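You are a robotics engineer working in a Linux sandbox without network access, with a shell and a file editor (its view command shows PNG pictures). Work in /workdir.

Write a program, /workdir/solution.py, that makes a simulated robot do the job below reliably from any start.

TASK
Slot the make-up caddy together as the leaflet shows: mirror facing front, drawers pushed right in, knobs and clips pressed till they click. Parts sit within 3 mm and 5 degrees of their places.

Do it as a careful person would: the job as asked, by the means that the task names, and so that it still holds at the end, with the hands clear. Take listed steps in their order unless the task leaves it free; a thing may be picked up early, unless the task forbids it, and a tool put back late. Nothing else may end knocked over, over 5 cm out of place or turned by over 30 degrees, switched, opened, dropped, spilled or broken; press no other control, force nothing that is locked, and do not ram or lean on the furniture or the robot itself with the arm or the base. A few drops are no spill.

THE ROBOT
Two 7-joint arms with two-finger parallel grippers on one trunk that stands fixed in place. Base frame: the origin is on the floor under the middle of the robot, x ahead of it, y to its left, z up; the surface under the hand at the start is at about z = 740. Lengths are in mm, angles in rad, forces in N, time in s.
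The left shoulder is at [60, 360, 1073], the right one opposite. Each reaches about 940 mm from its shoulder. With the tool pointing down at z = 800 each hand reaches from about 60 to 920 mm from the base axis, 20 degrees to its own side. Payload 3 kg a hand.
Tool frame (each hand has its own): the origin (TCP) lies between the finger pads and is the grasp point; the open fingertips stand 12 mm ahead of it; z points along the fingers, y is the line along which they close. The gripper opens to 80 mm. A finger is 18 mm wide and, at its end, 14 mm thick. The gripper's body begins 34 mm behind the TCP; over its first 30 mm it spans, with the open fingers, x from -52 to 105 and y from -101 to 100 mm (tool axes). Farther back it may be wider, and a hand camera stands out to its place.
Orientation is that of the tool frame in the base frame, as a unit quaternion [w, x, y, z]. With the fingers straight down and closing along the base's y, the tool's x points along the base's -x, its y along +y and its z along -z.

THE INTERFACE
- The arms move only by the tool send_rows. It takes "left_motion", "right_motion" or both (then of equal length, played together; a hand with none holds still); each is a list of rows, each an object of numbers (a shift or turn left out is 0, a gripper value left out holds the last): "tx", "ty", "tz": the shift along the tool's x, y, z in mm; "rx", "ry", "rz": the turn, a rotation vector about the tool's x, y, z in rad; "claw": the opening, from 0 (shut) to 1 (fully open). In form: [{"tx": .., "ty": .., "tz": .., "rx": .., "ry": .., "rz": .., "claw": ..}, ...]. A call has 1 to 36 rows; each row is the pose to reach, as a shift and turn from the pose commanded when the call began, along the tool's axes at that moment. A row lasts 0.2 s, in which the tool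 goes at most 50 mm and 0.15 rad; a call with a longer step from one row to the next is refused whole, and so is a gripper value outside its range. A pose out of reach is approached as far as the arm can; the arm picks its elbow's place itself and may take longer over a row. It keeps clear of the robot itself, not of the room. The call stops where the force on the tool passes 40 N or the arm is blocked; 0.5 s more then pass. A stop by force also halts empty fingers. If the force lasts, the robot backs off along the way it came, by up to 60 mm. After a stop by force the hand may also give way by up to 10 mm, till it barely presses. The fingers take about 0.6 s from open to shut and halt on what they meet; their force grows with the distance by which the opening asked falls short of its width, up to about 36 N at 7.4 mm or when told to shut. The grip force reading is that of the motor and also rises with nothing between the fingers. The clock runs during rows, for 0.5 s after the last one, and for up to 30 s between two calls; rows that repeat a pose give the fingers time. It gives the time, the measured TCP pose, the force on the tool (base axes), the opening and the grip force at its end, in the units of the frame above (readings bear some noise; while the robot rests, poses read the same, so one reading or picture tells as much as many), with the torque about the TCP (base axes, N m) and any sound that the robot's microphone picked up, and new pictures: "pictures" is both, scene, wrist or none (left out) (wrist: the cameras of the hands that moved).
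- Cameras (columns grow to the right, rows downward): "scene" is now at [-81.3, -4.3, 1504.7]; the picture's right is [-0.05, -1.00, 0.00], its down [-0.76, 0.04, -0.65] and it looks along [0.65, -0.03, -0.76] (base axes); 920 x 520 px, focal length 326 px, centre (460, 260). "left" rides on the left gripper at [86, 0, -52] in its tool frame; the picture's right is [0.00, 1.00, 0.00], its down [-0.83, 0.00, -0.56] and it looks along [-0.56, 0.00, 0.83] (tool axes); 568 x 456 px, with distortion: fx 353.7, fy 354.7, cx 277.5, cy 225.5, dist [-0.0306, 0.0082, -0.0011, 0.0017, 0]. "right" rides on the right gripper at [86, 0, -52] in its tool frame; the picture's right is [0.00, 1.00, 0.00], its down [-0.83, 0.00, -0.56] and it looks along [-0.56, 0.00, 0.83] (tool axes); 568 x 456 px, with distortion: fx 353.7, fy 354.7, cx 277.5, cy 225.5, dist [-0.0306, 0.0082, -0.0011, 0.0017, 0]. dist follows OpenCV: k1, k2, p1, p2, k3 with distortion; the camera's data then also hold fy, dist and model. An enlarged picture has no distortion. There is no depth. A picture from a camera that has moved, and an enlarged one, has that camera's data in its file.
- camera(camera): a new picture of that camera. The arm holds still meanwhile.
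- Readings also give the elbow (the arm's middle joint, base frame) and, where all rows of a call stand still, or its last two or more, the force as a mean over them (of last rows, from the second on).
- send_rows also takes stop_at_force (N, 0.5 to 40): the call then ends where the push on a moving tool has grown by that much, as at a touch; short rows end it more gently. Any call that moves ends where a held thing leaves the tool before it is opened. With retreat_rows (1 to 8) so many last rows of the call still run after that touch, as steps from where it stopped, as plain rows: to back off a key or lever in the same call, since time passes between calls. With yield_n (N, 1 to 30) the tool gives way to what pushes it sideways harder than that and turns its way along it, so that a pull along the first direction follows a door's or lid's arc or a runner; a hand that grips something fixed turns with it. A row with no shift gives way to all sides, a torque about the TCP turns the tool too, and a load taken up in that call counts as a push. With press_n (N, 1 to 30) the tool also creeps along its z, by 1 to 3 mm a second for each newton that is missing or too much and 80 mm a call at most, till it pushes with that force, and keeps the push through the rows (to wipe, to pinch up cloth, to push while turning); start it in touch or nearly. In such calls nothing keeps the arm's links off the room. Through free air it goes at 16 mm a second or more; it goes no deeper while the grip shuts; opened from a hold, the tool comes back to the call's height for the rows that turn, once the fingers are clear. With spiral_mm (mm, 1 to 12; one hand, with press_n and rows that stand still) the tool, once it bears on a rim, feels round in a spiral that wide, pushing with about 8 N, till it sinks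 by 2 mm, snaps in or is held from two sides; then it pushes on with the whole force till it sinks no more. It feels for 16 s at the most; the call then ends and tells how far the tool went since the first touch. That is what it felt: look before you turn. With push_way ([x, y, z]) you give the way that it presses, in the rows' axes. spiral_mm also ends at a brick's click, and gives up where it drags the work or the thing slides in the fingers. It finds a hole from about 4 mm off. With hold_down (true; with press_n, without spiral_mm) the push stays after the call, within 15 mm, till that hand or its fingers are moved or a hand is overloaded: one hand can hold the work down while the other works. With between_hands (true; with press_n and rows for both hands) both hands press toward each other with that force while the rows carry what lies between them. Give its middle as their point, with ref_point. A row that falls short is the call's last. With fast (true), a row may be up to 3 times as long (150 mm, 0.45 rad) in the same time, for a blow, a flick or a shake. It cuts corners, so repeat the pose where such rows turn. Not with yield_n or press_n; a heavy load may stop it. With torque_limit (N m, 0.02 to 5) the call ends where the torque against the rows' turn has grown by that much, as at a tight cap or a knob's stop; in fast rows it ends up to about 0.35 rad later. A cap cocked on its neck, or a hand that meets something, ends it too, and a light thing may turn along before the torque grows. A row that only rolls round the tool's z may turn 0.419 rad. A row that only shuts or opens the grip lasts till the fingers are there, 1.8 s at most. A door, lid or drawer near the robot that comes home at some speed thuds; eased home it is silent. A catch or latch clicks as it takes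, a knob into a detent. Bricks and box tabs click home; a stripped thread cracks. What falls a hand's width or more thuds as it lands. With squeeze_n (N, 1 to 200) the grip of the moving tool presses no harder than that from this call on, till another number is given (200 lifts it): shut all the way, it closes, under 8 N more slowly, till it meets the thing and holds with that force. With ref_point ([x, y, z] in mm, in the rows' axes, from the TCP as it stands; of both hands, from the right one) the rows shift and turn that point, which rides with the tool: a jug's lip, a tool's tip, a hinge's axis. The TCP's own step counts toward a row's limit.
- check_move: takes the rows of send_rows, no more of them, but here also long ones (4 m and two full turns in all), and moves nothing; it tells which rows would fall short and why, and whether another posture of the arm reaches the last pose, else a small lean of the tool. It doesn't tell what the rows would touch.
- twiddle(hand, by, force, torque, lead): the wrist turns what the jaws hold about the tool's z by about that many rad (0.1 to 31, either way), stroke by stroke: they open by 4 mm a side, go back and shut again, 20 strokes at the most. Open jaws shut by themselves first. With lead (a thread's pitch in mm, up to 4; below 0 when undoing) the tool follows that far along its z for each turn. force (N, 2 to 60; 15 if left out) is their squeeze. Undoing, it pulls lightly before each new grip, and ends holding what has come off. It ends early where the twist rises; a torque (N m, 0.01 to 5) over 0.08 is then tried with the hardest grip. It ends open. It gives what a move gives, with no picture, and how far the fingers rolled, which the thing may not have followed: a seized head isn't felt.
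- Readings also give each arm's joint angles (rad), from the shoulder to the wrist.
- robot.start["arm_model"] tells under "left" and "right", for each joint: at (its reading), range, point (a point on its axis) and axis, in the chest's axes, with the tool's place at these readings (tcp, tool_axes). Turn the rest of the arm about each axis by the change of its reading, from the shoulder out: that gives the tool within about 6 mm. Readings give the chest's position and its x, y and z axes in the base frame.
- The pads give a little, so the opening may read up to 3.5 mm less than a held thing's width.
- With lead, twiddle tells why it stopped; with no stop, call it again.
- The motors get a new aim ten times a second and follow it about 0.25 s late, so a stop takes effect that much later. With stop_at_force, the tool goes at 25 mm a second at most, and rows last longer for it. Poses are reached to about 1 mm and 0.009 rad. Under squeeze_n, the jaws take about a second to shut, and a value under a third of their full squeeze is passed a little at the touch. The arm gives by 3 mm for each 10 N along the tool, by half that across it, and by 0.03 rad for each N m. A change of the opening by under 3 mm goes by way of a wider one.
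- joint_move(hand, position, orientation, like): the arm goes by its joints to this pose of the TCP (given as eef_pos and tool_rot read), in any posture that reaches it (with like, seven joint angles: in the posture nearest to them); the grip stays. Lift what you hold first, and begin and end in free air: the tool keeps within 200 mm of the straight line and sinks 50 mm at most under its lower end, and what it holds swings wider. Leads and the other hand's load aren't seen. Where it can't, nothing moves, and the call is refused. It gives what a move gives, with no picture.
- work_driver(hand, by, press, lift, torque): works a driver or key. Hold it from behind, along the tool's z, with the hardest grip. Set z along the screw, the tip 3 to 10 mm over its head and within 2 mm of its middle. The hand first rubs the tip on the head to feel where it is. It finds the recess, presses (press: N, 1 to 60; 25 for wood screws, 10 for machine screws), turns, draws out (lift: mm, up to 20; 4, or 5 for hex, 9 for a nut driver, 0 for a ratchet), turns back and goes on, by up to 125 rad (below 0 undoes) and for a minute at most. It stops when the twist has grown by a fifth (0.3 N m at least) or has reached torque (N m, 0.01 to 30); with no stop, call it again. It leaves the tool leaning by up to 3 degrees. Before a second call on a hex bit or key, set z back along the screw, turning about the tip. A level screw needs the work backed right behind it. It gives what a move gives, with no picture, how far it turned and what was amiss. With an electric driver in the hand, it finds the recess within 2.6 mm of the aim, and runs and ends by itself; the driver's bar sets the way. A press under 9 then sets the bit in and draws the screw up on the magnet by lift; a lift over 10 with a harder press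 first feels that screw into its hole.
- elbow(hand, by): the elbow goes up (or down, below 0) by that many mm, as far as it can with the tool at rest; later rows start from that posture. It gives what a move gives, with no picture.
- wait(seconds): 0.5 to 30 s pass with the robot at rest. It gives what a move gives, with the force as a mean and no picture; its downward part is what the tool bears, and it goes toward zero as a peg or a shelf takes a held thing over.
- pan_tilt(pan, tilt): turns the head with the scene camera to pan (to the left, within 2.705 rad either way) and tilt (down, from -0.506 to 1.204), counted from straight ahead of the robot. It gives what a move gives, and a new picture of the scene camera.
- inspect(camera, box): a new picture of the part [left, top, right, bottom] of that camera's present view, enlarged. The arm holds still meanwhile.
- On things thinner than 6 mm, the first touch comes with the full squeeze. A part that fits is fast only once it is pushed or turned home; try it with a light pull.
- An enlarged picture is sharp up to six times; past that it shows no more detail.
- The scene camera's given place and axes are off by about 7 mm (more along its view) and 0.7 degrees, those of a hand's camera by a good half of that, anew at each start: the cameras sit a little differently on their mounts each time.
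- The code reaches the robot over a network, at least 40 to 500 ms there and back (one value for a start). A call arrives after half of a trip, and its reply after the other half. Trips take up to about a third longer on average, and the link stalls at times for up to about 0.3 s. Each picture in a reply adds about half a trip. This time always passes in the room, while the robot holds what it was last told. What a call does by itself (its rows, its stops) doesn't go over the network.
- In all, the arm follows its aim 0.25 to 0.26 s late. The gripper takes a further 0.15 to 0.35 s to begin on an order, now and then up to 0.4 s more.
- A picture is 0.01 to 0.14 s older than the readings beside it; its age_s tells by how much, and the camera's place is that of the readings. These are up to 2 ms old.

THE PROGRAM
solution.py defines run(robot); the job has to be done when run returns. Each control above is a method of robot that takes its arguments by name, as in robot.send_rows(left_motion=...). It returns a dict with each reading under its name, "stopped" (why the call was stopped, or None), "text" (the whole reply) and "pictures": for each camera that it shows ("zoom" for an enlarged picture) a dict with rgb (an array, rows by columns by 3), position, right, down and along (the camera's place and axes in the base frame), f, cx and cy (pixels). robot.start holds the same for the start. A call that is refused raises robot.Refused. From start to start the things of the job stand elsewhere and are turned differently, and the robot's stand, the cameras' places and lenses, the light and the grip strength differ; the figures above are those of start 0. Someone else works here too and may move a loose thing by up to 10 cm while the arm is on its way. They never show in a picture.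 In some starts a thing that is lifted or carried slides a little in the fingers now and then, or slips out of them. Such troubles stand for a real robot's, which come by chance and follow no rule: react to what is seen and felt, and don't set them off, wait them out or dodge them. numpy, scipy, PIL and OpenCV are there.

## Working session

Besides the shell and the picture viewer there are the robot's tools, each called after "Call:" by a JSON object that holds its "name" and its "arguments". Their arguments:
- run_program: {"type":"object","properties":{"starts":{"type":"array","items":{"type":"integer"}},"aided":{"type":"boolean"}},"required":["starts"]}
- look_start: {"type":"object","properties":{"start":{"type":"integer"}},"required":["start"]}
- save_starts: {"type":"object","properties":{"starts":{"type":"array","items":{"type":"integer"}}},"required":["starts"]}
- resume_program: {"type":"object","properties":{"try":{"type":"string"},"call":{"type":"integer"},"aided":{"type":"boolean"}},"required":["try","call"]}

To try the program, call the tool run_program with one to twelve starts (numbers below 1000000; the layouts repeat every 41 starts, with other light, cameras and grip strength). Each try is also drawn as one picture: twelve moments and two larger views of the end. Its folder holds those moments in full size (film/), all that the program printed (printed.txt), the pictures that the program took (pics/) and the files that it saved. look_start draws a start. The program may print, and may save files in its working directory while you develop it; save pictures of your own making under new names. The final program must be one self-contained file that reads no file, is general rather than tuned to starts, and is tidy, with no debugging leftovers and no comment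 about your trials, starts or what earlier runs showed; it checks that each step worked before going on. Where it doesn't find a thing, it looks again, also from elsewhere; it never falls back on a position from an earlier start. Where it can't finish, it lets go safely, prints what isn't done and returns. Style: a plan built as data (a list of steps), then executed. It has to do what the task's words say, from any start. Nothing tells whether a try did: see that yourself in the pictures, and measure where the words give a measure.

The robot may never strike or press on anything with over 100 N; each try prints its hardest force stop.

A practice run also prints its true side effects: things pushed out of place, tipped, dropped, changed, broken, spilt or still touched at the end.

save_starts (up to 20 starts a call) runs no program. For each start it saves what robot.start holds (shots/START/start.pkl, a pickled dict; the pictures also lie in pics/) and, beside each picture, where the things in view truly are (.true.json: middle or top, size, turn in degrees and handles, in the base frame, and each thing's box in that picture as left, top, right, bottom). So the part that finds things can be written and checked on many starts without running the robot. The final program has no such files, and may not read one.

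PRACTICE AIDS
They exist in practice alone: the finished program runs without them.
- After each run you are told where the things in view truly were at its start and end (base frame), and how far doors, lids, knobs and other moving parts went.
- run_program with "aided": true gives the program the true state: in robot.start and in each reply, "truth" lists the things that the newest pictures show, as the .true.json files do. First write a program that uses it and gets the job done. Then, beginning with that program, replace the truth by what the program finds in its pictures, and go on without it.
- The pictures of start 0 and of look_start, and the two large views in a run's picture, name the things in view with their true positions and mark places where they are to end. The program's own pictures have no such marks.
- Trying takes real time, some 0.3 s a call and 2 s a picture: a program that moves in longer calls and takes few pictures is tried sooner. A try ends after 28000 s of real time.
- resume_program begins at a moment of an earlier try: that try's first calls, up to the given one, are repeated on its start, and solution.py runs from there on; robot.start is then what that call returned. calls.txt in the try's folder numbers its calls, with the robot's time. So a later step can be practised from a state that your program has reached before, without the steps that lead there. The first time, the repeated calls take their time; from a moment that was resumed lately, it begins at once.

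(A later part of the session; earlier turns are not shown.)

```bash
cd /workdir; for r in runs/027_*; do echo "== $r"; grep -c "REFUSED" $r/log.txt; grep "REFUSED\|posture\|Traceback\|> drag\|GAVE UP\|TROUBLE" $r/log.txt | cut -c1-160; grep "^end clock" $r/log.txt; done
```

```text
== runs/027_start14
0
   posture r dev 0.23 wall 60 from [ 0.48  0.73  0.01  1.41 -0.12  0.97 -2.04] want [ 0.45  0.88  0.    1.2   0.01  1.06 -3.73] got [ 0.3   0.89  0.23  1.2  -0.
TROUBLE dev drop
   posture l dev 0.21 wall 60 from [ 0.5   0.21  0.04  1.91 -0.04  0.94 -0.18] want [ 0.95 -0.06  0.01  2.3  -0.43  0.74  1.26] got [ 0.74 -0.06  0.22  2.3  -0.
   posture r dev 0.20 wall 52 from [ 0.31  0.   -0.06  2.49  0.65  0.94 -1.01] want [-0.03  0.04  0.04  2.52  1.27  1.13  0.65] got [ 0.17  0.04 -0.17  2.52  1.
   posture r dev 0.01 wall 5 from [ 0.1  -0.09 -0.13  1.87  0.51  1.42 -0.19] want [-0.11  0.23  0.    1.4  -0.    1.51 -1.68] got [-0.1   0.23 -0.01  1.41  0. 
   posture r dev 0.01 wall 5 from [-0.1   0.23 -0.01  1.41  0.    1.51 -1.68] want [-0.1   0.57 -0.01  1.92  0.01  0.66 -1.68] got [-0.12  0.56  0.01  1.92 -0. 
   posture r dev 0.01 wall 4 from [-0.12  0.56  0.01  1.92 -0.    0.66 -1.68] want [-0.11  0.67  0.01  1.89 -0.    0.58 -1.68] got [-0.12  0.67  0.01  1.9  -0.0
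   posture r dev 0.00 wall 5 from [-0.12  0.67  0.01  1.9  -0.01  0.58 -1.68] want [-0.12  0.72  0.01  1.88 -0.01  0.54 -1.68] got [-0.12  0.72  0.01  1.89 -0.0
   posture r dev 0.00 wall 5 from [-0.12  0.72  0.01  1.89 -0.01  0.54 -1.67] want [-0.12  0.71  0.01  1.88 -0.01  0.55 -1.67] got [-0.12  0.72  0.01  1.89 -0.0
   posture r dev 0.00 wall 5 from [-0.12  0.72  0.01  1.89 -0.01  0.54 -1.67] want [-0.12  0.72  0.01  1.88 -0.01  0.55 -1.68] got [-0.12  0.72  0.01  1.88 -0.0
   posture r dev 0.00 wall 4 from [-0.12  0.72  0.01  1.88 -0.01  0.54 -1.68] want [-0.12  0.66  0.02  1.89 -0.01  0.59 -1.68] got [-0.13  0.66  0.02  1.9  -0.0
   posture r dev 0.02 wall 4 from [-0.13  0.66  0.02  1.9  -0.02  0.59 -1.68] want [-0.13  0.23  0.03  1.4  -0.    1.51 -1.69] got [-0.15  0.23  0.04  1.4  -0.0
   posture r dev 0.24 wall 60 from [-0.15  0.23  0.04  1.4  -0.01  1.51 -1.68] want [ 0.46  0.01 -0.    1.65  0.16  1.8  -2.67] got [ 0.22  0.01  0.23  1.65  0.
TROUBLE the caddy is not where it was
   posture r dev 0.53 wall 60 from [ 0.82  0.02  0.08  1.94 -0.12  1.26  1.24] want [ 1.07  0.42 -0.02  1.78 -0.25  1.1   2.24] got [ 1.54  0.48 -0.55  1.78  0.
   posture r dev 0.24 wall 60 from [ 1.54  0.48 -0.55  1.78  0.01  1.07  2.08] want [ 1.73  0.41 -0.8   1.62  0.05  1.35  2.  ] got [ 1.54  0.36 -0.56  1.61 -0.
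TROUBLE the lower drawer does not sit right
TROUBLE dev drop
   posture r dev 0.42 wall 60 from [ 0.66  0.18  0.01  1.97  0.09  1.06 -2.57] want [ 0.9   0.52 -0.01  1.47 -0.16  1.37 -3.76] got [ 0.58  0.55  0.41  1.47 -0.
   posture r dev 0.22 wall 60 from [ 0.35 -0.27 -0.    2.24  0.    1.18 -2.6 ] want [ 0.73  0.05  0.01  1.69 -0.18  1.2  -2.37] got [ 0.52  0.06  0.23  1.69 -0.
end clock 2354 real 2843 calls 1205 rss 457 cpu 276
== runs/027_start15
0
   posture r dev 0.25 wall 60 from [ 0.06  0.75  0.06  1.42  0.12  1.19 -2.57] want [ 0.4   0.74 -0.02  1.44 -0.16  1.18 -3.73] got [ 0.2   0.76  0.23  1.44 -0.
   posture r dev 0.21 wall 60 from [ 0.42  0.96 -0.01  1.02 -0.04  1.25  0.91] want [ 0.55  1.11 -0.03  0.75 -0.21  1.42  2.15] got [ 0.64  1.12 -0.24  0.75 -0.
   posture r dev 0.29 wall 60 from [ 0.64  1.12 -0.24  0.75 -0.01  1.42  2.09] want [ 0.73  1.14 -0.53  0.66  0.24  1.53  2.  ] got [ 0.63  1.09 -0.24  0.68 -0.
TROUBLE dev drop
   posture l dev 0.20 wall 60 from [ 0.51  0.2   0.02  1.93 -0.03  0.93 -0.19] want [ 0.95 -0.06  0.01  2.3  -0.43  0.74  1.26] got [ 0.75 -0.06  0.21  2.3  -0.
   posture r dev 0.02 wall 6 from [ 0.14 -0.08 -0.17  1.86  0.51  1.43 -0.19] want [-0.11  0.23  0.    1.4  -0.    1.51 -1.68] got [-0.09  0.23 -0.02  1.4   0.0
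   posture r dev 0.02 wall 3 from [-0.09  0.23 -0.02  1.4   0.01  1.52 -1.68] want [-0.09  0.57 -0.02  1.91  0.02  0.67 -1.69] got [-0.11  0.57 -0.    1.91  0.0
   posture r dev 0.00 wall 6 from [-0.11  0.57 -0.    1.91  0.01  0.67 -1.68] want [-0.11  0.67 -0.    1.9   0.    0.58 -1.68] got [-0.11  0.67  0.    1.9   0. 
   posture r dev 0.00 wall 6 from [-0.11  0.67  0.    1.9   0.    0.58 -1.68] want [-0.11  0.72  0.    1.88 -0.    0.55 -1.68] got [-0.11  0.72  0.01  1.88 -0. 
   posture r dev 0.00 wall 4 from [-0.11  0.72  0.01  1.88 -0.01  0.55 -1.68] want [-0.11  0.66  0.01  1.89 -0.01  0.6  -1.68] got [-0.12  0.66  0.01  1.89 -0.0
   posture r dev 0.02 wall 5 from [-0.12  0.66  0.01  1.89 -0.01  0.59 -1.68] want [-0.12  0.23  0.01  1.4  -0.    1.52 -1.68] got [-0.14  0.23  0.03  1.4  -0.0
   posture r dev 0.35 wall 60 from [-0.14  0.23  0.03  1.4  -0.01  1.52 -1.68] want [ 0.46  0.01 -0.    1.65  0.15  1.8  -2.68] got [ 0.11  0.01  0.35  1.65  0.
   posture r dev 0.47 wall 60 from [ 0.42 -0.38  0.02  2.73 -0.27  0.89  0.92] want [ 0.55 -0.35  0.03  2.91 -0.36  0.72  2.27] got [ 0.15 -0.39  0.5   2.92 -0.
   posture r dev 0.41 wall 60 from [ 0.16 -0.25  0.07  2.73 -0.42  0.74  0.46] want [ 0.42 -0.19  0.02  2.76 -0.41  0.69  2.17] got [ 0.03 -0.21  0.43  2.77 -0.
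TROUBLE dev drop
   posture l dev 0.21 wall 60 from [ 0.13  0.04 -0.01  2.25  0.01  0.83  0.74] want [ 0.47  0.07 -0.01  2.21  0.01  0.85 -0.8 ] got [ 0.26  0.07  0.2   2.21 -0.
end clock 2284 real 2806 calls 1183 rss 458 cpu 247
== runs/027_start16
0
   posture l dev 0.30 wall 60 from [ 0.58 -0.07  0.12  2.47 -0.23  0.9   0.34] want [ 0.81 -0.2   0.02  2.64 -0.34  0.81  2.12] got [ 0.51 -0.21  0.32  2.65 -0.
   posture r dev 0.02 wall 6 from [-0.11 -0.1   0.06  1.87  0.55  1.45  1.37] want [-0.11  0.23  0.    1.4   0.    1.51  1.47] got [-0.12  0.23  0.02  1.4   0. 
   posture r dev 0.02 wall 6 from [-0.12  0.23  0.02  1.4   0.    1.51  1.46] want [-0.12  0.57  0.01  1.92 -0.01  0.65  1.47] got [-0.1   0.57 -0.01  1.92  0.0
   posture r dev 0.00 wall 7 from [-0.1   0.57 -0.01  1.92  0.01  0.65  1.46] want [-0.1   0.67 -0.01  1.89  0.01  0.57  1.45] got [-0.1   0.67 -0.01  1.89  0.0
   posture r dev 0.00 wall 7 from [-0.1   0.67 -0.01  1.89  0.02  0.57  1.45] want [-0.1   0.72 -0.01  1.88  0.02  0.54  1.45] got [-0.09  0.72 -0.01  1.88  0.0
   posture r dev 0.00 wall 7 from [-0.09  0.72 -0.01  1.88  0.02  0.54  1.45] want [-0.09  0.65 -0.01  1.9   0.02  0.58  1.45] got [-0.09  0.65 -0.02  1.9   0.0
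   posture r dev 0.01 wall 5 from [-0.09  0.65 -0.02  1.9   0.02  0.58  1.45] want [-0.09  0.22 -0.03  1.41  0.01  1.5   1.46] got [-0.09  0.23 -0.02  1.41  0.0
TROUBLE dev drop
TROUBLE dev drop
   posture r dev 1.83 wall 60 from [ 0.64 -0.13  0.07  2.23  0.02  1.04  0.7 ] want [ 0.79 -0.02 -0.    2.11  0.01  1.06  2.35] got [-1.04 -1.28  1.26  2.    1.
end clock 2013 real 2461 calls 1039 rss 406 cpu 190
== runs/027_start17
0
TROUBLE the left post wall slipped out of the fingers
   posture l dev 0.22 wall 60 from [ 0.48  0.21  0.05  1.91 -0.04  0.94 -0.2 ] want [ 0.95 -0.06  0.01  2.29 -0.43  0.74  1.26] got [ 0.73 -0.06  0.23  2.29 -0.
   posture r dev 0.22 wall 49 from [ 0.32  0.01 -0.07  2.49  0.66  0.95 -1.01] want [-0.03  0.04  0.04  2.53  1.27  1.13  0.65] got [ 0.18  0.04 -0.18  2.52  1.
   posture r dev 0.01 wall 6 from [ 0.12 -0.09 -0.15  1.86  0.51  1.42 -0.18] want [-0.11  0.23 -0.    1.41  0.    1.51 -1.67] got [-0.11  0.23  0.    1.4   0. 
   posture r dev 0.01 wall 5 from [-0.11  0.23  0.    1.4   0.    1.51 -1.67] want [-0.11  0.57  0.    1.91 -0.    0.66 -1.67] got [-0.12  0.57  0.02  1.91 -0.0
   posture r dev 0.00 wall 5 from [-0.12  0.57  0.02  1.91 -0.01  0.66 -1.66] want [-0.12  0.67  0.01  1.9  -0.02  0.58 -1.66] got [-0.12  0.67  0.02  1.9  -0.0
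   posture r dev 0.00 wall 5 from [-0.12  0.67  0.02  1.9  -0.02  0.58 -1.66] want [-0.12  0.71  0.02  1.88 -0.02  0.55 -1.66] got [-0.12  0.71  0.02  1.88 -0.0
   posture r dev 0.00 wall 5 from [-0.12  0.71  0.02  1.88 -0.02  0.55 -1.66] want [-0.13  0.65  0.02  1.9  -0.02  0.59 -1.66] got [-0.13  0.65  0.02  1.9  -0.0
TROUBLE the window board slipped out of the fingers
   posture r dev 0.00 wall 6 from [-0.15  0.21  0.05  1.62 -0.01  1.31 -1.67] want [-0.15  0.2   0.05  1.55 -0.01  1.39 -1.66] got [-0.15  0.2   0.05  1.55 -0.0
   posture r dev 0.00 wall 5 from [-0.15  0.21  0.05  1.55 -0.01  1.39 -1.67] want [-0.15  0.22  0.05  1.42 -0.01  1.51 -1.66] got [-0.15  0.22  0.05  1.42 -0.0
   posture r dev 0.03 wall 4 from [-0.06 -0.2  -0.01  1.92  0.    1.41  1.32] want [-0.11  0.22 -0.    1.42  0.    1.51  1.47] got [-0.09  0.22 -0.03  1.41  0.0
   posture r dev 0.01 wall 4 from [-0.09  0.22 -0.03  1.41  0.01  1.52  1.47] want [-0.09  0.57 -0.02  1.92  0.02  0.66  1.45] got [-0.1   0.56 -0.01  1.92  0.0
   posture r dev 0.01 wall 5 from [-0.1   0.56 -0.01  1.92  0.02  0.66  1.46] want [-0.1   0.66 -0.01  1.9   0.02  0.58  1.46] got [-0.1   0.67 -0.01  1.9   0.0
   posture r dev 0.00 wall 6 from [-0.1   0.67 -0.01  1.9   0.02  0.58  1.45] want [-0.09  0.71 -0.01  1.89  0.02  0.55  1.46] got [-0.09  0.71 -0.01  1.89  0.0
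   posture r dev 0.00 wall 6 from [-0.09  0.71 -0.02  1.89  0.02  0.55  1.46] want [-0.09  0.65 -0.02  1.9   0.02  0.59  1.46] got [-0.08  0.65 -0.02  1.9   0.0
   posture r dev 0.03 wall 5 from [-0.08  0.65 -0.02  1.9   0.02  0.59  1.46] want [-0.08  0.22 -0.03  1.41  0.01  1.51  1.47] got [-0.06  0.22 -0.06  1.41  0.0
   posture r dev 0.26 wall 60 from [-0.06  0.22 -0.06  1.41  0.01  1.51  1.46] want [ 0.46  0.01 -0.    1.65  0.15  1.79  0.47] got [0.2  0.01 0.26 1.65 0.15 1.
TROUBLE dev drop
TROUBLE dev drop
end clock 2033 real 2554 calls 1140 rss 394 cpu 237
== runs/027_start18
0
   posture r dev 0.24 wall 60 from [ 0.55 -0.13  0.01  2.7   0.01  0.58 -0.01] want [ 0.77  0.   -0.    2.6  -0.37  0.54  1.75] got [ 0.54  0.01  0.24  2.6  -0.
TROUBLE dev drop
   posture l dev 0.21 wall 60 from [ 0.49  0.21  0.04  1.91 -0.04  0.94 -0.17] want [ 0.96 -0.05  0.01  2.29 -0.43  0.75  1.27] got [ 0.74 -0.05  0.22  2.29 -0.
   posture r dev 0.03 wall 7 from [-0.07 -0.08  0.02  1.85  0.54  1.46  1.36] want [-0.11  0.23  0.    1.4   0.    1.51  1.46] got [-0.08  0.23 -0.03  1.4   0.0
   posture r dev 0.01 wall 7 from [-0.08  0.23 -0.03  1.4   0.01  1.51  1.46] want [-0.09  0.57 -0.02  1.92  0.02  0.66  1.45] got [-0.1   0.56 -0.01  1.92  0.0
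   posture r dev 0.00 wall 7 from [-0.1   0.56 -0.01  1.92  0.01  0.66  1.46] want [-0.1   0.66 -0.01  1.9   0.01  0.58  1.46] got [-0.1   0.66 -0.01  1.9   0.0
   posture r dev 0.00 wall 8 from [-0.1   0.66 -0.01  1.9   0.01  0.58  1.45] want [-0.1   0.71 -0.01  1.88  0.01  0.55  1.45] got [-0.09  0.71 -0.01  1.88  0.0
   posture r dev 0.00 wall 7 from [-0.09  0.71 -0.01  1.88  0.02  0.55  1.45] want [-0.09  0.65 -0.01  1.9   0.01  0.59  1.45] got [-0.09  0.65 -0.02  1.9   0.0
   posture r dev 0.03 wall 7 from [-0.09  0.65 -0.02  1.9   0.02  0.59  1.45] want [-0.09  0.23 -0.02  1.4   0.    1.51  1.46] got [-0.06  0.23 -0.05  1.41  0.0
   posture r dev 0.27 wall 60 from [-0.06  0.23 -0.05  1.41  0.01  1.51  1.46] want [ 0.47  0.02 -0.    1.64  0.15  1.8   0.46] got [0.2  0.02 0.27 1.64 0.14 1.
   posture r dev 0.46 wall 60 from [ 0.07 -0.11  0.    2.54  0.01  0.8   0.42] want [ 0.14 -0.26 -0.    2.71  0.01  0.69  2.23] got [-0.3  -0.29  0.46  2.7   0.
   posture r dev 0.20 wall 60 from [-0.05 -0.11  0.21  2.81 -1.06  0.49  0.26] want [ 0.15 -0.02  0.    2.86 -1.71  0.39 -0.63] got [-0.04 -0.03  0.2   2.86 -1.
TROUBLE the mirror does not go in
TROUBLE dev drop
   posture l dev 0.21 wall 60 from [ 0.04  0.17 -0.02  1.8  -0.13  1.77 -0.21] want [ 0.48 -0.03  0.01  2.11 -0.45  1.26 -0.92] got [ 0.26 -0.03  0.23  2.11 -0.
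end clock 2016 real 2602 calls 1135 rss 395 cpu 212
== runs/027_start19
0
   posture r dev 0.24 wall 60 from [ 0.23  0.31 -0.04  2.05 -0.23  0.95  0.35] want [ 0.31  0.17 -0.01  2.27 -0.35  0.81  2.12] got [ 0.55  0.18 -0.25  2.28 -0.
   posture r dev 0.25 wall 38 from [ 0.13  0.08 -0.13  2.32 -0.29  0.93  0.72] want [-0.29 -0.02  0.    2.36 -0.29  1.06 -0.64] got [-0.04 -0.02 -0.25  2.36 -0.
   posture r dev 0.26 wall 60 from [-0.04  0.55 -0.08  1.59 -0.08  1.07  1.22] want [ 0.01  0.82 -0.03  1.19 -0.22  1.28  2.16] got [ 0.18  0.84 -0.29  1.19 -0.
   posture r dev 0.39 wall 60 from [ 0.41  0.63  0.01  1.58 -0.13  0.89 -2.12] want [ 0.38  0.76  0.    1.39  0.01  0.98 -3.81] got [ 0.09  0.81  0.39  1.38 -0.
   posture r dev 0.30 wall 60 from [ 0.04  0.8   0.08  1.34  0.11  1.22 -2.57] want [ 0.38  0.78 -0.02  1.38 -0.16  1.2  -3.75] got [ 0.16  0.81  0.28  1.36 -0.
   posture l dev 5.44 wall 60 from [ 0.87  0.4   0.03  2.   -0.28  0.71 -1.68] want [-0.19  0.75  1.    1.91 -0.7   0.77 -3.58] got [ 1.27  0.53 -0.59  1.92  0.
   posture l dev 0.27 wall 60 from [ 0.68  0.84 -0.02  1.14 -0.17  1.28  0.72] want [ 0.55  1.15 -0.04  0.72 -0.26  1.46  2.16] got [ 0.67  1.16 -0.31  0.74 -0.
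   posture l dev 0.21 wall 60 from [ 0.67  1.16 -0.31  0.74 -0.02  1.44  2.09] want [ 0.8   1.19 -0.57  0.89  0.23  1.31  2.  ] got [ 0.7   1.14 -0.37  0.9   0.
   posture r dev 0.21 wall 60 from [ 0.24 -0.02 -0.06  2.52  0.61  0.96 -1.05] want [-0.12  0.04  0.03  2.52  1.2   1.19  0.63] got [ 0.1   0.04 -0.18  2.52  1.
TROUBLE dev drop
TROUBLE dev drop
   posture r dev 0.34 wall 60 from [ 0.41  0.67  0.02  1.37  0.1   1.35 -2.75] want [ 0.9   0.52 -0.01  1.63 -0.17  1.21 -3.75] got [ 0.62  0.54  0.33  1.62 -0.
end clock 1864 real 2546 calls 1052 rss 395 cpu 288
== runs/027_start20
0
   posture l dev 5.42 wall 60 from [ 0.83  0.5  -0.02  1.83 -0.22  0.85 -1.27] want [-0.31  0.76  1.07  1.99 -0.75  0.76 -3.58] got [ 1.2   0.46 -0.53  2.    0.
TROUBLE dev drop
   posture r dev 0.21 wall 60 from [ 0.32  0.   -0.06  2.5   0.66  0.94 -1.  ] want [-0.03  0.03  0.04  2.53  1.28  1.13  0.65] got [ 0.18  0.03 -0.17  2.53  1.
TROUBLE dev drop
   posture r dev 0.21 wall 60 from [-0.04 -0.07 -0.01  2.63 -0.01  0.72 -3.17] want [ 0.41  0.05 -0.01  2.54  0.34  0.51 -1.46] got [ 0.2   0.05  0.21  2.54  0.
end clock 2039 real 2614 calls 1096 rss 396 cpu 263
== runs/027_start21
0
   posture l dev 0.22 wall 60 from [ 0.47  0.1   0.11  1.8  -0.01  1.25 -1.78] want [ 0.81 -0.02  0.01  1.95  0.    1.21 -0.76] got [ 0.59 -0.02  0.22  1.95  0.
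   posture l dev 0.68 wall 60 from [-0.14  0.45  0.    1.92  0.12  1.03 -2.85] want [ 0.18  0.33 -0.02  2.12 -0.26  0.89 -3.84] got [-0.48  0.41  0.67  2.1  -0.
   posture r dev 0.02 wall 4 from [ 0.05  0.02 -0.08  1.71  0.53  1.48  1.38] want [-0.1   0.44  0.    1.09  0.    1.61  1.47] got [-0.09  0.44 -0.02  1.1   0.0
   posture r dev 0.00 wall 7 from [-0.09  0.44 -0.02  1.1   0.01  1.61  1.46] want [-0.08  0.69 -0.02  1.69  0.02  0.75  1.46] got [-0.09  0.69 -0.01  1.69  0.0
   posture r dev 0.01 wall 6 from [-0.09  0.69 -0.01  1.69  0.01  0.75  1.46] want [-0.09  0.78 -0.01  1.67  0.02  0.68  1.47] got [-0.08  0.78 -0.02  1.67  0.0
   posture r dev 0.00 wall 6 from [-0.08  0.78 -0.02  1.67  0.02  0.69  1.46] want [-0.08  0.83 -0.02  1.65  0.02  0.65  1.46] got [-0.08  0.83 -0.02  1.65  0.0
   posture r dev 0.00 wall 6 from [-0.08  0.83 -0.02  1.65  0.02  0.66  1.46] want [-0.08  0.77 -0.02  1.68  0.02  0.69  1.46] got [-0.08  0.77 -0.02  1.67  0.0
TROUBLE dev drop
   posture r dev 0.00 wall 6 from [-0.06  0.5  -0.04  1.66  0.03  0.99  1.46] want [-0.06  0.46 -0.05  1.63  0.02  1.05  1.46] got [-0.06  0.46 -0.05  1.62  0.0
   posture r dev 0.01 wall 7 from [-0.06  0.46 -0.05  1.62  0.02  1.05  1.46] want [-0.06  0.44 -0.05  1.09  0.02  1.61  1.47] got [-0.06  0.44 -0.06  1.09  0.0
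   posture r dev 0.04 wall 5 from [-0.01  0.33  0.06  1.28 -0.15  1.49 -0.2 ] want [-0.1   0.44  0.    1.09  0.    1.61 -1.67] got [-0.13  0.44  0.04  1.1  -0.0
   posture r dev 0.02 wall 5 from [-0.13  0.44  0.04  1.1  -0.02  1.61 -1.66] want [-0.13  0.69  0.04  1.7  -0.03  0.75 -1.65] got [-0.11  0.69  0.01  1.7  -0.0
   posture r dev 0.00 wall 4 from [-0.11  0.69  0.01  1.7  -0.01  0.75 -1.66] want [-0.11  0.79  0.01  1.67 -0.01  0.68 -1.66] got [-0.11  0.79  0.02  1.67 -0.0
   posture r dev 0.00 wall 4 from [-0.11  0.79  0.02  1.67 -0.02  0.68 -1.66] want [-0.11  0.83  0.02  1.66 -0.02  0.65 -1.66] got [-0.11  0.83  0.02  1.65 -0.0
   posture r dev 0.00 wall 3 from [-0.11  0.83  0.02  1.65 -0.02  0.66 -1.66] want [-0.11  0.77  0.02  1.68 -0.02  0.69 -1.66] got [-0.12  0.77  0.02  1.67 -0.0
   posture r dev 0.02 wall 5 from [-0.12  0.77  0.02  1.67 -0.02  0.69 -1.66] want [-0.12  0.44  0.03  1.09 -0.01  1.61 -1.66] got [-0.13  0.44  0.05  1.09 -0.0
TROUBLE dev drop
   posture r dev 0.30 wall 60 from [ 0.78 -0.16  0.11  2.66 -0.41  0.5   1.24] want [ 0.99  0.43 -0.02  1.79 -0.27  1.06  2.17] got [ 1.25  0.45 -0.32  1.79 -0.
   posture r dev 0.83 wall 60 from [ 0.69 -0.01 -0.04  2.21 -0.32  0.7  -2.26] want [ 0.8   0.42 -0.01  1.57 -0.19  1.35 -3.86] got [ 0.14  0.56  0.82  1.55 -0.
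   posture l dev 0.24 wall 60 from [-0.1   0.02 -0.01  2.25  0.25  1.05  0.8 ] want [ 0.36  0.01 -0.01  2.29 -0.04  0.84 -0.64] got [ 0.13  0.02  0.23  2.29 -0.
   posture l dev 0.21 wall 60 from [ 0.13  0.02  0.23  2.29 -0.04  0.85 -0.63] want [ 0.83  0.01  0.    2.33 -0.33  0.64 -2.08] got [ 0.62  0.01  0.21  2.33 -0.
TROUBLE there is no room to grip the cup
end clock 1825 real 2366 calls 1047 rss 458 cpu 209
== runs/027_start22
0
   posture r dev 0.24 wall 60 from [ 0.5  -0.18  0.04  2.75  0.    0.57  0.01] want [ 0.79 -0.04  0.    2.63 -0.36  0.56  1.79] got [ 0.56 -0.04  0.24  2.63 -0.
   posture r dev 0.40 wall 60 from [ 0.18 -0.02 -0.04  2.48 -0.28  0.86  0.36] want [ 0.26 -0.16  0.01  2.67 -0.4   0.75  2.16] got [-0.13 -0.18  0.42  2.68 -0.
   posture l dev 0.23 wall 60 from [ 0.63  0.7   0.    1.38 -0.2   1.17  0.72] want [ 0.5   0.97 -0.04  1.04 -0.29  1.31  2.15] got [ 0.63  0.98 -0.27  1.05 -0.
TROUBLE dev drop
TROUBLE the right divider slipped out of the fingers
   posture r dev 0.21 wall 60 from [ 0.3  -0.   -0.07  2.5   0.66  0.95 -1.02] want [-0.04  0.03  0.04  2.53  1.27  1.14  0.64] got [ 0.17  0.04 -0.17  2.53  1.
TROUBLE dev drop
TROUBLE there is no room to grip the left clip
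end clock 2444 real 2798 calls 1170 rss 404 cpu 231
== runs/027_start23
0
   posture r dev 0.31 wall 60 from [ 0.5   0.72 -0.04  1.5  -0.33  1.    0.4 ] want [ 0.54  0.84 -0.03  1.31 -0.23  1.14  2.2 ] got [ 0.76  0.87 -0.34  1.31  0.
   posture r dev 0.22 wall 60 from [-0.05 -0.17  0.06  2.78  0.01  0.7   1.05] want [ 0.07 -0.21 -0.    2.87  0.02  0.48  2.15] got [-0.13 -0.21  0.22  2.87  0.
TROUBLE dev drop
   posture r dev 0.21 wall 49 from [ 0.31  0.   -0.07  2.5   0.65  0.95 -1.02] want [-0.03  0.03  0.04  2.53  1.27  1.13  0.64] got [ 0.18  0.03 -0.17  2.53  1.
   posture r dev 0.03 wall 6 from [ 0.1  -0.09 -0.13  1.87  0.51  1.42  1.35] want [-0.11  0.23 -0.    1.4   0.    1.51  1.41] got [-0.08  0.23 -0.03  1.4   0.0
   posture r dev 0.02 wall 6 from [-0.08  0.23 -0.03  1.4   0.01  1.51  1.41] want [-0.08  0.57 -0.02  1.91  0.03  0.66  1.39] got [-0.1   0.57 -0.01  1.91  0.0
   posture r dev 0.00 wall 7 from [-0.1   0.57 -0.01  1.91  0.01  0.66  1.4 ] want [-0.1   0.67 -0.01  1.89  0.01  0.58  1.4 ] got [-0.1   0.67 -0.01  1.89  0.0
   posture r dev 0.00 wall 8 from [-0.1   0.67 -0.01  1.89  0.02  0.58  1.4 ] want [-0.1   0.72 -0.01  1.87  0.02  0.55  1.4 ] got [-0.09  0.72 -0.01  1.87  0.0
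   posture r dev 0.00 wall 8 from [-0.09  0.72 -0.01  1.87  0.02  0.55  1.4 ] want [-0.1   0.66 -0.01  1.9   0.02  0.59  1.4 ] got [-0.09  0.66 -0.01  1.9   0.0
   posture r dev 0.03 wall 6 from [-0.09  0.66 -0.01  1.9   0.02  0.59  1.4 ] want [-0.09  0.23 -0.02  1.4   0.01  1.51  1.41] got [-0.07  0.23 -0.05  1.4   0.0
   posture r dev 0.27 wall 60 from [-0.07  0.23 -0.05  1.4   0.02  1.51  1.41] want [ 0.46  0.01 -0.    1.65  0.15  1.8   0.46] got [0.19 0.01 0.27 1.66 0.15 1.
TROUBLE dev drop
   posture l dev 0.31 wall 60 from [ 0.32  0.09  0.2   2.26 -0.    0.95 -1.92] want [ 0.78  0.    0.    2.27 -0.69  0.59 -1.82] got [ 0.47  0.    0.31  2.27 -0.
end clock 2361 real 2911 calls 1180 rss 405 cpu 371
```

```bash
cd /workdir; cat src/90_plan.py src/80_set.py
```

```text
# ---------------------------------------------------------------------- the plan

LEFT, RIGHT = ('left',), ('right',)
SIDES = {'right': 1, 'left': -1}
POST_WALLS, SIDE_WALLS = ('right post wall', 'left post wall'), ('right side wall', 'left side wall')
POST_GRASPS = grips([(20, 0, 150)], (0, 10, -10))
TILTS, LEANS = (0, 15, -15, 30, -30, 45, -45), (0, 3, -3)


def post_wall_job(side):
    return Job(f'{side} post wall', LEFT, frame(48.5 * SIDES[side], rz=90), POST_GRASPS,
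               [(0, 0, 110), (0, 0, 12)], pushes=touches([(20, 0, 160.5)], (0,), yaw=90))


def side_wall_job(side):
    return Job(f'{side} side wall', LEFT, frame(113.5 * SIDES[side], rz=90),
               grips([(38, 0, 75), (47, 0, 75)], (30, 20)),
               [(0, 0, 110), (0, 0, 12)], pushes=touches([(40, 0, 84)], (30, 20)))


def back_board_job():
    return Job('back board', RIGHT, frame(y=47),
               grips([(x, 0, 82) for x in (0, 12, -12, 70, -70)], TILTS, turns=(0, 180), leans=LEANS)
               + grips([(x, 0, 86.5) for x in (0, 70, -70)], (0,), turns=(0, 180), leans=LEANS, cost=3.5),
               [(0, 0, 180), (0, 0, 93)], mates=POST_WALLS + SIDE_WALLS, force=12,
               pushes=touches([(12, 0, 84), (-12, 0, 84)], (0,)))


def pocket_front_job(side):
    out = SIDES[side]
    return Job(f'{side} pocket front', LEFT, frame(87.5 * out, -46, rz=90 - 90 * out), grips([(10.5, 0, 48)], (0,)),
               [(3 * out, 0, 110), (3 * out, 0, 55)], [(.3 * out, 0, 55), (0, 0, 4.5)],
               pushes=touches([(11, 0, 44)], (0,)))


def divider_job(side):
    out = SIDES[side]
    return Job(f'{side} divider', LEFT, frame(87.5 * out, rz=90 - 90 * out), grips([(1.5, 0, 64)], (20,)),
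               [(3 * out, 0, 175), (3 * out, 0, 73)], [(.3 * out, 0, 73), (0, 0, 0)],
               pushes=touches([(0, 0, 64)], (20,)))


def shelf_job():
    return Job('shelf', RIGHT, frame(0, -3.3, 44),
               grips([(-20.5, -34.75, z) for z in (8, 13.5)], (3,), 25.5, turns=(0, 180)), [(0, -42, 78, 0, 20)],
               [(0, -42, 24, 0, 20), (0, -42, 20), (0, -42, .7), (0, -36, .7)], POST_WALLS, (0, 1, 0), 8,
               touches([(0, -47.5, 2.5)], (-60, -50), yaw=90))


def window_board_job():
    return Job('window board', RIGHT, frame(0, -7, 89), grips([(0, -39.9, z) for z in (9, 13.5)], (0, 10, -10), 21.75),
               [(0, 0, 100, 0, 20), (0, 0, 31, 0, 20), (0, 0, 28), (0, 0, 11)], mates=POST_WALLS,
               pushes=touches([(0, -39.9, 5)], (0,)))


def drawer_job(which, floor, headroom):
    lift = headroom / 2
    return Job(f'{which} drawer', RIGHT, frame(0, -5.5, floor),
               grips([(x, -27, 33) for x in (43.25, -43.25)], (-30, -20, -38), 3.5, yaw=90),
               [(0, -125, 30), (0, -114, lift)], [(0, -42, lift)], POST_WALLS, (0, 1, 0), 8,
               touches([(x, -50, 24) for x in (0, 27, -27)], (-50, -40, -60), yaw=90))


def knob_job(which, floor):
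    level = floor + 18.5
    return Job(f'{which} knob', RIGHT, frame(0, -55.5, level, rx=90),
               KNOB_GRASPS,
               [(0, -40, 0), (0, -14, 0)], mates=(f'{which} drawer',), way=(0, 1, 0), force=20,
               backstop=touches([(0, 2.5, level)], (50, 40, 60), yaw=90), clicks=True)


def mirror_job():
    return Job('mirror', LEFT, frame(0, 20, 112),
               grips([(0, 0, 73)], TILTS, 6, leans=LEANS) + grips([(0, 0, 77.5)], TILTS, 6, leans=LEANS, cost=3.5),
               [(0, 0, 70), (0, 0, 28)], mates=POST_WALLS, force=5, pushes=touches([(0, 0, 74)], (0,)))


def clip_job(side):
    return Job(f'{side} clip', RIGHT + LEFT, frame(48.5 * SIDES[side], 20, 151.8, rz=90),
               CLIP_GRASPS,
               [(0, 0, 50), (0, 0, 16)], mates=(f'{side} post wall',), force=20,
               pushes=touches([(0, -4 * SIDES[side], 12.5)], (0,), yaw=90), clicks=True)


def cup_job():
    return Job('cup', LEFT, frame(-81, 23.5), grips([(-7, 0, 100.5)], (-25, -35, -17), 38, turns=(0, 180)),
               [(-5, 0, 180), (-3.5, .5, 97)], [(-3.5, .5, 55), (0, 0, 20), (0, 0, 0)], force=5, play=(2, 1, 0))


PLAN = [
    ('find the parts', survey),
    ('right post wall', mount, post_wall_job('right')),
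    ('clear the site', clear_site, False),
    ('turn the base to the hands', turn_caddy, 'right post wall', POST_GRASPS),
    ('left post wall', mount, post_wall_job('left')),
    ('clear round the caddy', clear_site, True),
    ('right side wall', mount, side_wall_job('right')),
    ('left side wall', mount, side_wall_job('left')),
    ('back board', mount, back_board_job()),
    ('right pocket front', mount, pocket_front_job('right')),
    ('left pocket front', mount, pocket_front_job('left')),
    ('right divider', mount, divider_job('right')),
    ('left divider', mount, divider_job('left')),
    ('clear round the caddy again', clear_site, True),
    ('shelf', mount, shelf_job()),
    ('window board', mount, window_board_job()),
    ('lower drawer', mount, drawer_job('lower', 0, 1.8)),
    ('upper drawer', mount, drawer_job('upper', 49, 3)),
    ('lower knob', mount, knob_job('lower', 0)),
    ('upper knob', mount, knob_job('upper', 49)),
    ('mirror', mount, mirror_job()),
    ('right clip', mount, clip_job('right')),
    ('left clip', mount, clip_job('left')),
    ('cup', mount, cup_job()),
    ('look it over', look_over),
]
JOBS = [step[2] for step in PLAN if step[1] is mount]
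PATIENCE = 14       # troubles that one step may run into


def back_off(bench, hand):
    """Draws a hand back from whatever it is at, if there is room behind it, and brings its elbow up."""
    poses = np.array([hand.pose, backed(hand.pose, 30)])
    (joints,), (awkward,) = hand.arm.follow(poses[None], hand.joints[None])
    here, there = hand.clearance(poses, joints, bench.obstacles(hand), 10)
    if there > here - 2 and np.isfinite(awkward[1]):
        hand.line(poses[1], pace=5, stop_at_force=8)
    if abs(hand.joints[2]) > .7:
        hand.call('elbow', hand=hand.name, by=100)


def regroup(bench, label):
    """Gets the hands clear after a trouble, and looks where the caddy and any lost things are."""
    for hand in bench.hands:
        if not bench.parked(hand):
            back_off(bench, hand)
    for hand in bench.hands:
        bench.park(hand)
    if label == PLAN[0][0]:
        return
    base = bench['base']
    view = base.known and bench.look_with_either(base.points, distances=(320,))
    if not view or track(bench.riders(base), ON_TABLE, (6, 6, 1, 1, 1, 6), [view], bench.scene) < .5:
        bench.locate([base], (base.pose if base.known else base.last_seen)[:3, 3])
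    for body in bench.things.values():
        if body.local is None:
            bench.locate([body], body.last_seen[:3, 3])
            if body.name != label:
                adopt(bench, bench.jobs[body.name], 2)
            for other in loose_things(bench):
                if other is not body and np.linalg.norm(other.middle - body.middle) < body.shape.size / 2 + 80:
                    view = bench.look_with_either(other.points)
                    if view and not recheck(bench, other, [view]):
                        bench.locate([other], other.middle)
    for hand in bench.hands:
        if hand.load and hand.load.name != label:
            lay_down(bench, hand)


def persist(bench, label, action, *arguments):
    """Carries out one step of the plan, starting it anew after a trouble. Tells whether it is done."""
    patience = PATIENCE
    while patience > 0:
        try:
            if patience < PATIENCE:
                regroup(bench, label)
            action(bench, *arguments)
            return True
        except Exception as trouble:
            print(f'{label}: {trouble}.')
            patience -= 5 if isinstance(trouble, Lasting) else 1
    return False


def lower(_, hand):
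    """Leaves the load on whatever is under it."""
    hand.line(raised(hand.pose, TABLE_LEVEL - hand.pose[2, 3]), pace=4, stop_at_force=4)
    let_go(hand, None)


def withdraw(bench):
    """Lays down whatever a hand still holds, and takes the hands out of the way."""
    for hand, step in itertools.product(bench.hands, (lay_down, lower, Bench.park)):
        try:
            if hand.load or step is Bench.park:
                step(bench, hand)
        except Exception as trouble:
            print(f'{hand.name} hand: {trouble}.')


def run(robot):
    bench = Bench(robot, JOBS)
    for index, step in enumerate(PLAN):
        if not persist(bench, *step):
            print('Not done: ' + '; '.join(label for label, *_ in PLAN[index:]) + '.')
            break
    else:
        print('The caddy is assembled.')
    withdraw(bench)


# ---------------------------------------------------------------------- setting a part in

ON_TABLE = np.array([1.5, 1.5, .4, .05, .05, .6])
IN_PLACE = np.array([.5, .5, .4, .7, .7, .3])


@dataclass
class Job:
    """How one part gets to its place. Offsets are (x, y, z and turns) from home, in the caddy's frame."""
    part: str
    hands: tuple
    home: np.ndarray
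    grasps: list
    approach: list          # offsets on the way to the last one, at which the part is lined up
    entry: tuple = ()       # offsets from there on to where it is let go, if that is not home
    mates: tuple = ()       # the parts it has to meet, if not just the base
    way: tuple = (0, 0, -1)
    force: float = 8.
    pushes: tuple = ()      # how the fingertips can push it home
    backstop: tuple = ()    # how the other hand backs the back board meanwhile
    clicks: bool = False
    play: tuple = (0, 0, 0)     # how far from home nothing guides it

    def pose(self, offset):
        """The part's pose in the caddy's frame at that offset."""
        return frame(*(self.home[:3, 3] + offset[:3]), *offset[3:]) @ frame(*-self.home[:3, 3]) @ self.home

    @property
    def last(self):
        return self.entry[-1] if self.entry else (0, 0, 0)

    def path(self, caddy):
        """The part's poses on its way into the caddy."""
        return [caddy @ self.pose(offset) for offset in (*self.approach, *self.entry, self.last)]


def see_caddy(bench, views):
    """Fits the caddy to the views."""
    base = bench['base']
    base.pose = levelled(base.pose, bench.racks[2, 3] + 12)
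    if track(bench.riders(base), ON_TABLE, (6, 6, 1, 1, 1, 6), views, bench.scene) < .5:
        raise Trouble('the caddy is not where it was')


def sight(bench, hand, job, views):
    """Fits the held part and the caddy to the views. Returns the frame that the part has to be brought to."""
    part, base = hand.load, bench['base']
    mates = [bench[name] for name in job.mates]
    see_caddy(bench, views)
    square_up(hand)
    if track([part], in_hand_spread(part), (4, 1, 4, 1, 4, 1), views, bench.scene, hand.pose) < .45:
        raise Trouble(f'the {part.name} is not seen in the hand')
    refine([Guess([part], in_hand_spread(part) / 2, hand.pose),
            Guess([b for b in bench.riders(base) if b not in mates], ON_TABLE / 2)]
           + [Guess([mate], IN_PLACE, base.pose @ frame(*bench.jobs[mate.name].home[:3, 3])) for mate in mates],
           views, bench.scene)
    offsets = []
    for mate in mates:
        nearest = mate.shape.skin[part.shape.nearness(place(inv(part.pose) @ mate.pose, mate.shape.skin), 200).argmin()]
        offsets.append(place(mate.pose, nearest) - place(base.pose @ bench.jobs[mate.name].home, nearest))
    return shifted(base.pose, np.mean(offsets, 0)) if mates else base.pose


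def post_observer(bench, hand, points, poses):
    """Brings the other hand's camera to where it sees the points across this hand's line of sight, while this
    hand is at the first of the poses. It stays out of the way of all the poses."""
    joints = hand.arm.follow(np.array([[hand.pose, *poses]]), hand.joints[None])[0][0, 1:]
    stages = [hand.bodies(pose, posture) for pose, posture in zip(poses, joints)]
    middle = points.mean(0)
    own = unit((poses[0] @ hand.camera.mount)[:3, 3] - middle)

    def across(eye):
        return np.linalg.norm(np.cross(unit(eye - middle), own)) + .3 * abs(unit(eye - middle) @ poses[0][:3, 1])

    pose = bench.vantage(hand.other, points, slopes=(22, 35, 48), distances=(290, 380),
                         avoid=sum(stages, hand.bodies()), screens=stages[0], merit=across)
    if pose is None:
        raise Trouble('there is no place to watch from')
    if gap(pose, hand.other.pose)[0] > 5:
        bench.travel(hand.other, pose)
    hand.other.spread(FULL_OPENING)


def both_views(bench, hand, part):
    """Pictures of the part and the caddy by both hands, and a close one of a small part."""
    points = padded(np.vstack([part.points, bench['base'].points]), 8)
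    views = [hand.picture(points), hand.other.picture(points)]
    if part.shape.size < 50:
        views.append(hand.other.picture(padded(part.points, 45)))
    return views


def reach_for(bench, hand, part, touching, way, later):
    """Brings the shut fingers to 12 mm short of the part. Returns the pose, in its frame, at which they touch it."""
    touch = best_grasp(bench, hand, part, touching, [part.pose, later])[1]
    if not touch:
        raise Trouble(f'there is no room to push on the {part.name}')
    pose = part.pose @ touch.pose
    pose = shifted(pose, -way * ((FINGER.skin * [1, 0, 1] - [0, 0, TIP]) @ (way @ pose[:3, :3])).max())
    start = shifted(pose, -12 * way)
    bench.travel(hand, backed(start, 40))
    hand.spread(0)
    hand.line(start, pace=10)
    return inv(part.pose) @ pose


def draw_back(hand, way):
    hand.line(shifted(hand.pose, -10 * way), pace=4)
    hand.line(backed(hand.aimed, 60))


def feed(hand, goal, way, beyond, force):
    """Takes a part along its way to the goal, aiming so far beyond it. Where it rubs, the hand goes on from
    where the part has led it."""
    for _ in range(5):
        before = hand.pose
        ran = hand.line(shifted(goal, beyond * way), pace=2, stop_at_force=force)
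        missing = (goal - hand.pose)[:3, 3] @ way
        if ran or missing < 2 or (hand.pose - before)[:3, 3] @ way < 2:
            return
        goal = shifted(hand.pose, missing * way)


def press_till_click(hand, way):
    """Presses harder, and rocks the part a little, until a click is heard. Tells whether it was."""
    give = .15 + .15 * (way @ hand.pose[:3, 2]) ** 2        # mm for each N
    pressed, pivot = shifted(hand.pose, 24 * give * way), frame(*place(hand.load.local, hand.load.shape.middle))
    for angle in (0, 2.5, -2.5, 5, -5):
        if hand.load.clicked or not hand.line(pressed @ pivot @ frame(ry=angle) @ inv(pivot), pace=1.5):
            break
    return hand.load.clicked


def enter(bench, hand, job, tool, way):
    """Takes the lined-up part in. Tells whether it got there; if not, it is drawn out again."""
    beyond = 0 if any(job.last) else job.force * (.5 if job.backstop else .3)
    passed = [hand.aimed]
    for pose in map(tool, job.entry[:-1]):
        if not any(hand.line(pose, pace=2, stop_at_force=force) for force in (job.force, 3)):
            break
        passed.append(pose)
    else:
        feed(hand, tool(job.last), way, beyond, job.force)
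    missing = (tool(job.last) - hand.pose)[:3, 3]
    arrived = np.linalg.norm(missing - way * min(missing @ way, 0)) < 3
    if job.clicks:
        arrived = hand.load.clicked or arrived and (press_till_click(hand, way) or bool(job.pushes))
    if arrived:
        hand.ease()
    else:
        hand.line(*passed[::-1], pace=4)
    return arrived


def set_in(bench, hand, job):
    """Brings the held part to where it is let go."""
    part, base, back_board = hand.load, bench['base'], bench['back board']
    target, lined_up = base.pose, job.approach[-1]

    def tool(offset):
        return target @ job.pose(offset) @ inv(part.local)

    bench.travel(hand, tool(job.approach[0]))
    watched = np.vstack([place(target @ job.pose(offset), thinned(part.shape.skin, count))
                         for offset, count in ((lined_up, 200), (job.last, 100))])
    for attempt in range(3):
        post_observer(bench, hand, watched, [tool(lined_up), tool(job.last), backed(tool(job.last), 70)])
        if not attempt and len(job.approach) > 1:
            target = sight(bench, hand, job, both_views(bench, hand, part))
            hand.line(*map(tool, job.approach), pace=5, stop_at_force=6)
        target = sight(bench, hand, job, both_views(bench, hand, part))
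        way = target[:3, :3] @ job.way
        if job.backstop:
            touch = reach_for(bench, hand.other, back_board, job.backstop, -way, back_board.pose)
            hand.other.line(shifted(back_board.pose @ touch, -3 * way), pace=1, stop_at_force=2)
        hand.trim(tool(lined_up))
        arrived = enter(bench, hand, job, tool, way)
        if job.backstop:
            draw_back(hand.other, -way)
        if arrived:
            if job.backstop:
                base.pose = shifted(base.pose, way * ((hand.pose - tool(job.last))[:3, 3] @ way))
            return
    hand.line(*map(tool, job.approach[::-1]), pace=5, stop_at_force=6)
    hand.grasp = replace(hand.grasp, pose=inv(part.local))      # it is no longer trusted as the job's grasp
    raise Trouble(f'the {part.name} does not go in')


def push_home(bench, hand, job):
    """Pushes a part the rest of its way with the fingertips."""
    part, caddy = bench[job.part], bench['base'].pose
    way = caddy[:3, :3] @ job.way
    home = shifted(part.pose, way * ((caddy @ job.home - part.pose)[:3, 3] @ way))
    touch = reach_for(bench, hand, part, job.pushes, way, home)
    hand.working_on = part
    hand.line(shifted(home @ touch, (2 + .3 * job.force * abs(way[2])) * way), pace=2, stop_at_force=job.force)
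    part.pose = home
    draw_back(hand, way)
    hand.spread(FULL_OPENING)


def shift_home(bench, hand, job):
    """Lifts a part that stands free a little, and puts it down on its place."""
    part, base = bench[job.part], bench['base']
    grip(bench, hand, part, job.grasps, [part.pose])
    goal = base.pose @ job.home @ inv(part.local)
    hand.line(raised(hand.aimed, 3), raised(goal, 3), pace=2)
    hand.trim(raised(goal, 3))
    hand.line(goal, pace=1, stop_at_force=4)
    let_go(hand, base)
    hand.spread(FULL_OPENING)


def misplacement(bench, part, views):
    """How far (mm, degrees) the views show a part in the caddy to be from its home."""
    job, base = bench.jobs[part.name], bench['base']
    spread = np.r_[.5 + 2 * np.abs(job.way) + job.play, .7, .7, .7]
    anchor = frame(*part.middle) @ frame(rz=heading(base.pose))
    support = track([part], spread, (5, 5, 2, 4, 4, 4), views, bench.scene, anchor)
    middle = frame(*part.shape.middle)
    return gap(job.home @ middle, part.local @ middle) if support > .5 else (np.inf, np.inf)


def check(bench, hand, job):
    """Makes sure that a part sits in its place, and helps it there if it is short of it."""
    part = bench[job.part]
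    for tolerance in (2, 2, 2.4, 2.8):
        with hand.reserved():
            post_observer(bench, hand, part.points, [hand.pose])
        views = both_views(bench, hand, part)
        see_caddy(bench, views)
        distance, angle = misplacement(bench, part, views)
        if (part.clicked and distance < 4) if job.clicks else (distance < tolerance and angle < 4):
            print(f'{part.name}: {distance:.1f} mm and {angle:.1f} degrees from its place')
            part.local, part.seated = part.local if any(job.play) else job.home, True
            return
        if np.isinf(distance):
            break
        if any(job.play):
            shift_home(bench, hand, job)
        elif job.pushes:
            push_home(bench, hand, job)
    if part.seated and part.shape not in FITTINGS:
        part.local = job.home
        raise Lasting(f'the {part.name} no longer sits right')
    part.lose()
    raise Trouble(f'the {part.name} does not sit right')


def adopt(bench, job, within):
    """Counts a loose part to the caddy if it is no farther than that from its home, on its way in."""
    part, home = bench[job.part], bench['base'].pose @ job.home
    shape, way = part.shape, bench['base'].pose[:3, :3] @ job.way
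    short = np.clip((place(home, shape.middle) - part.middle) @ way, 0, within)
    seen = inv(shifted(home, -short * way)) @ part.pose
    marked = shape.mark is None or shape is CUP or np.linalg.norm((place(seen, shape.mark[:, :3]) - shape.mark[:, :3]).mean(0)) < 5
    if shape.nearness(place(seen, shape.skin), 5).max() < 3 and marked:
        part.parent, part.pose = bench['base'], shifted(home, -short * way)


def mount(bench, job):
    """Fetches a part, sets it in and checks it. Called again, it goes on from how things stand."""
    part, base = bench[job.part], bench['base']
    if not part.parent and (not job.clicks or part.clicked):
        adopt(bench, job, 2)
    if not part.parent and job.pushes and not job.clicks and np.isinf(merit(bench, job)[0]):
        adopt(bench, job, 50)
    if part.parent is base:
        hand = getattr(bench, job.hands[0])
        bench.look(hand, part.points)
    else:
        hand = fetch(bench, job)
        with hand.reserved():
            set_in(bench, hand, job)
            let_go(hand, base)
            hand.spread(FULL_OPENING)
    check(bench, hand, job)


def look_over(bench):
    """Looks at the finished caddy from several sides, and sees to every part that is not in its place."""
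    views = bench.look_round(np.vstack([body.points for body in bench.riders(bench['base'])]), 10, 340)
    if len(views) < 2:
        raise Trouble('there is no place to look from')
    see_caddy(bench, views)
    doubtful = []
    for job in bench.jobs.values():
        part = bench[job.part]
        before = part.local
        distance, angle = misplacement(bench, part, views)
        part.local = before
        built_in = np.isinf(distance) and part.seated and part.shape not in FITTINGS
        if part.parent is not bench['base'] or (distance > 2.5 or angle > 4) and not built_in:
            doubtful.append(job)
    for job in doubtful:
        mount(bench, job)
```

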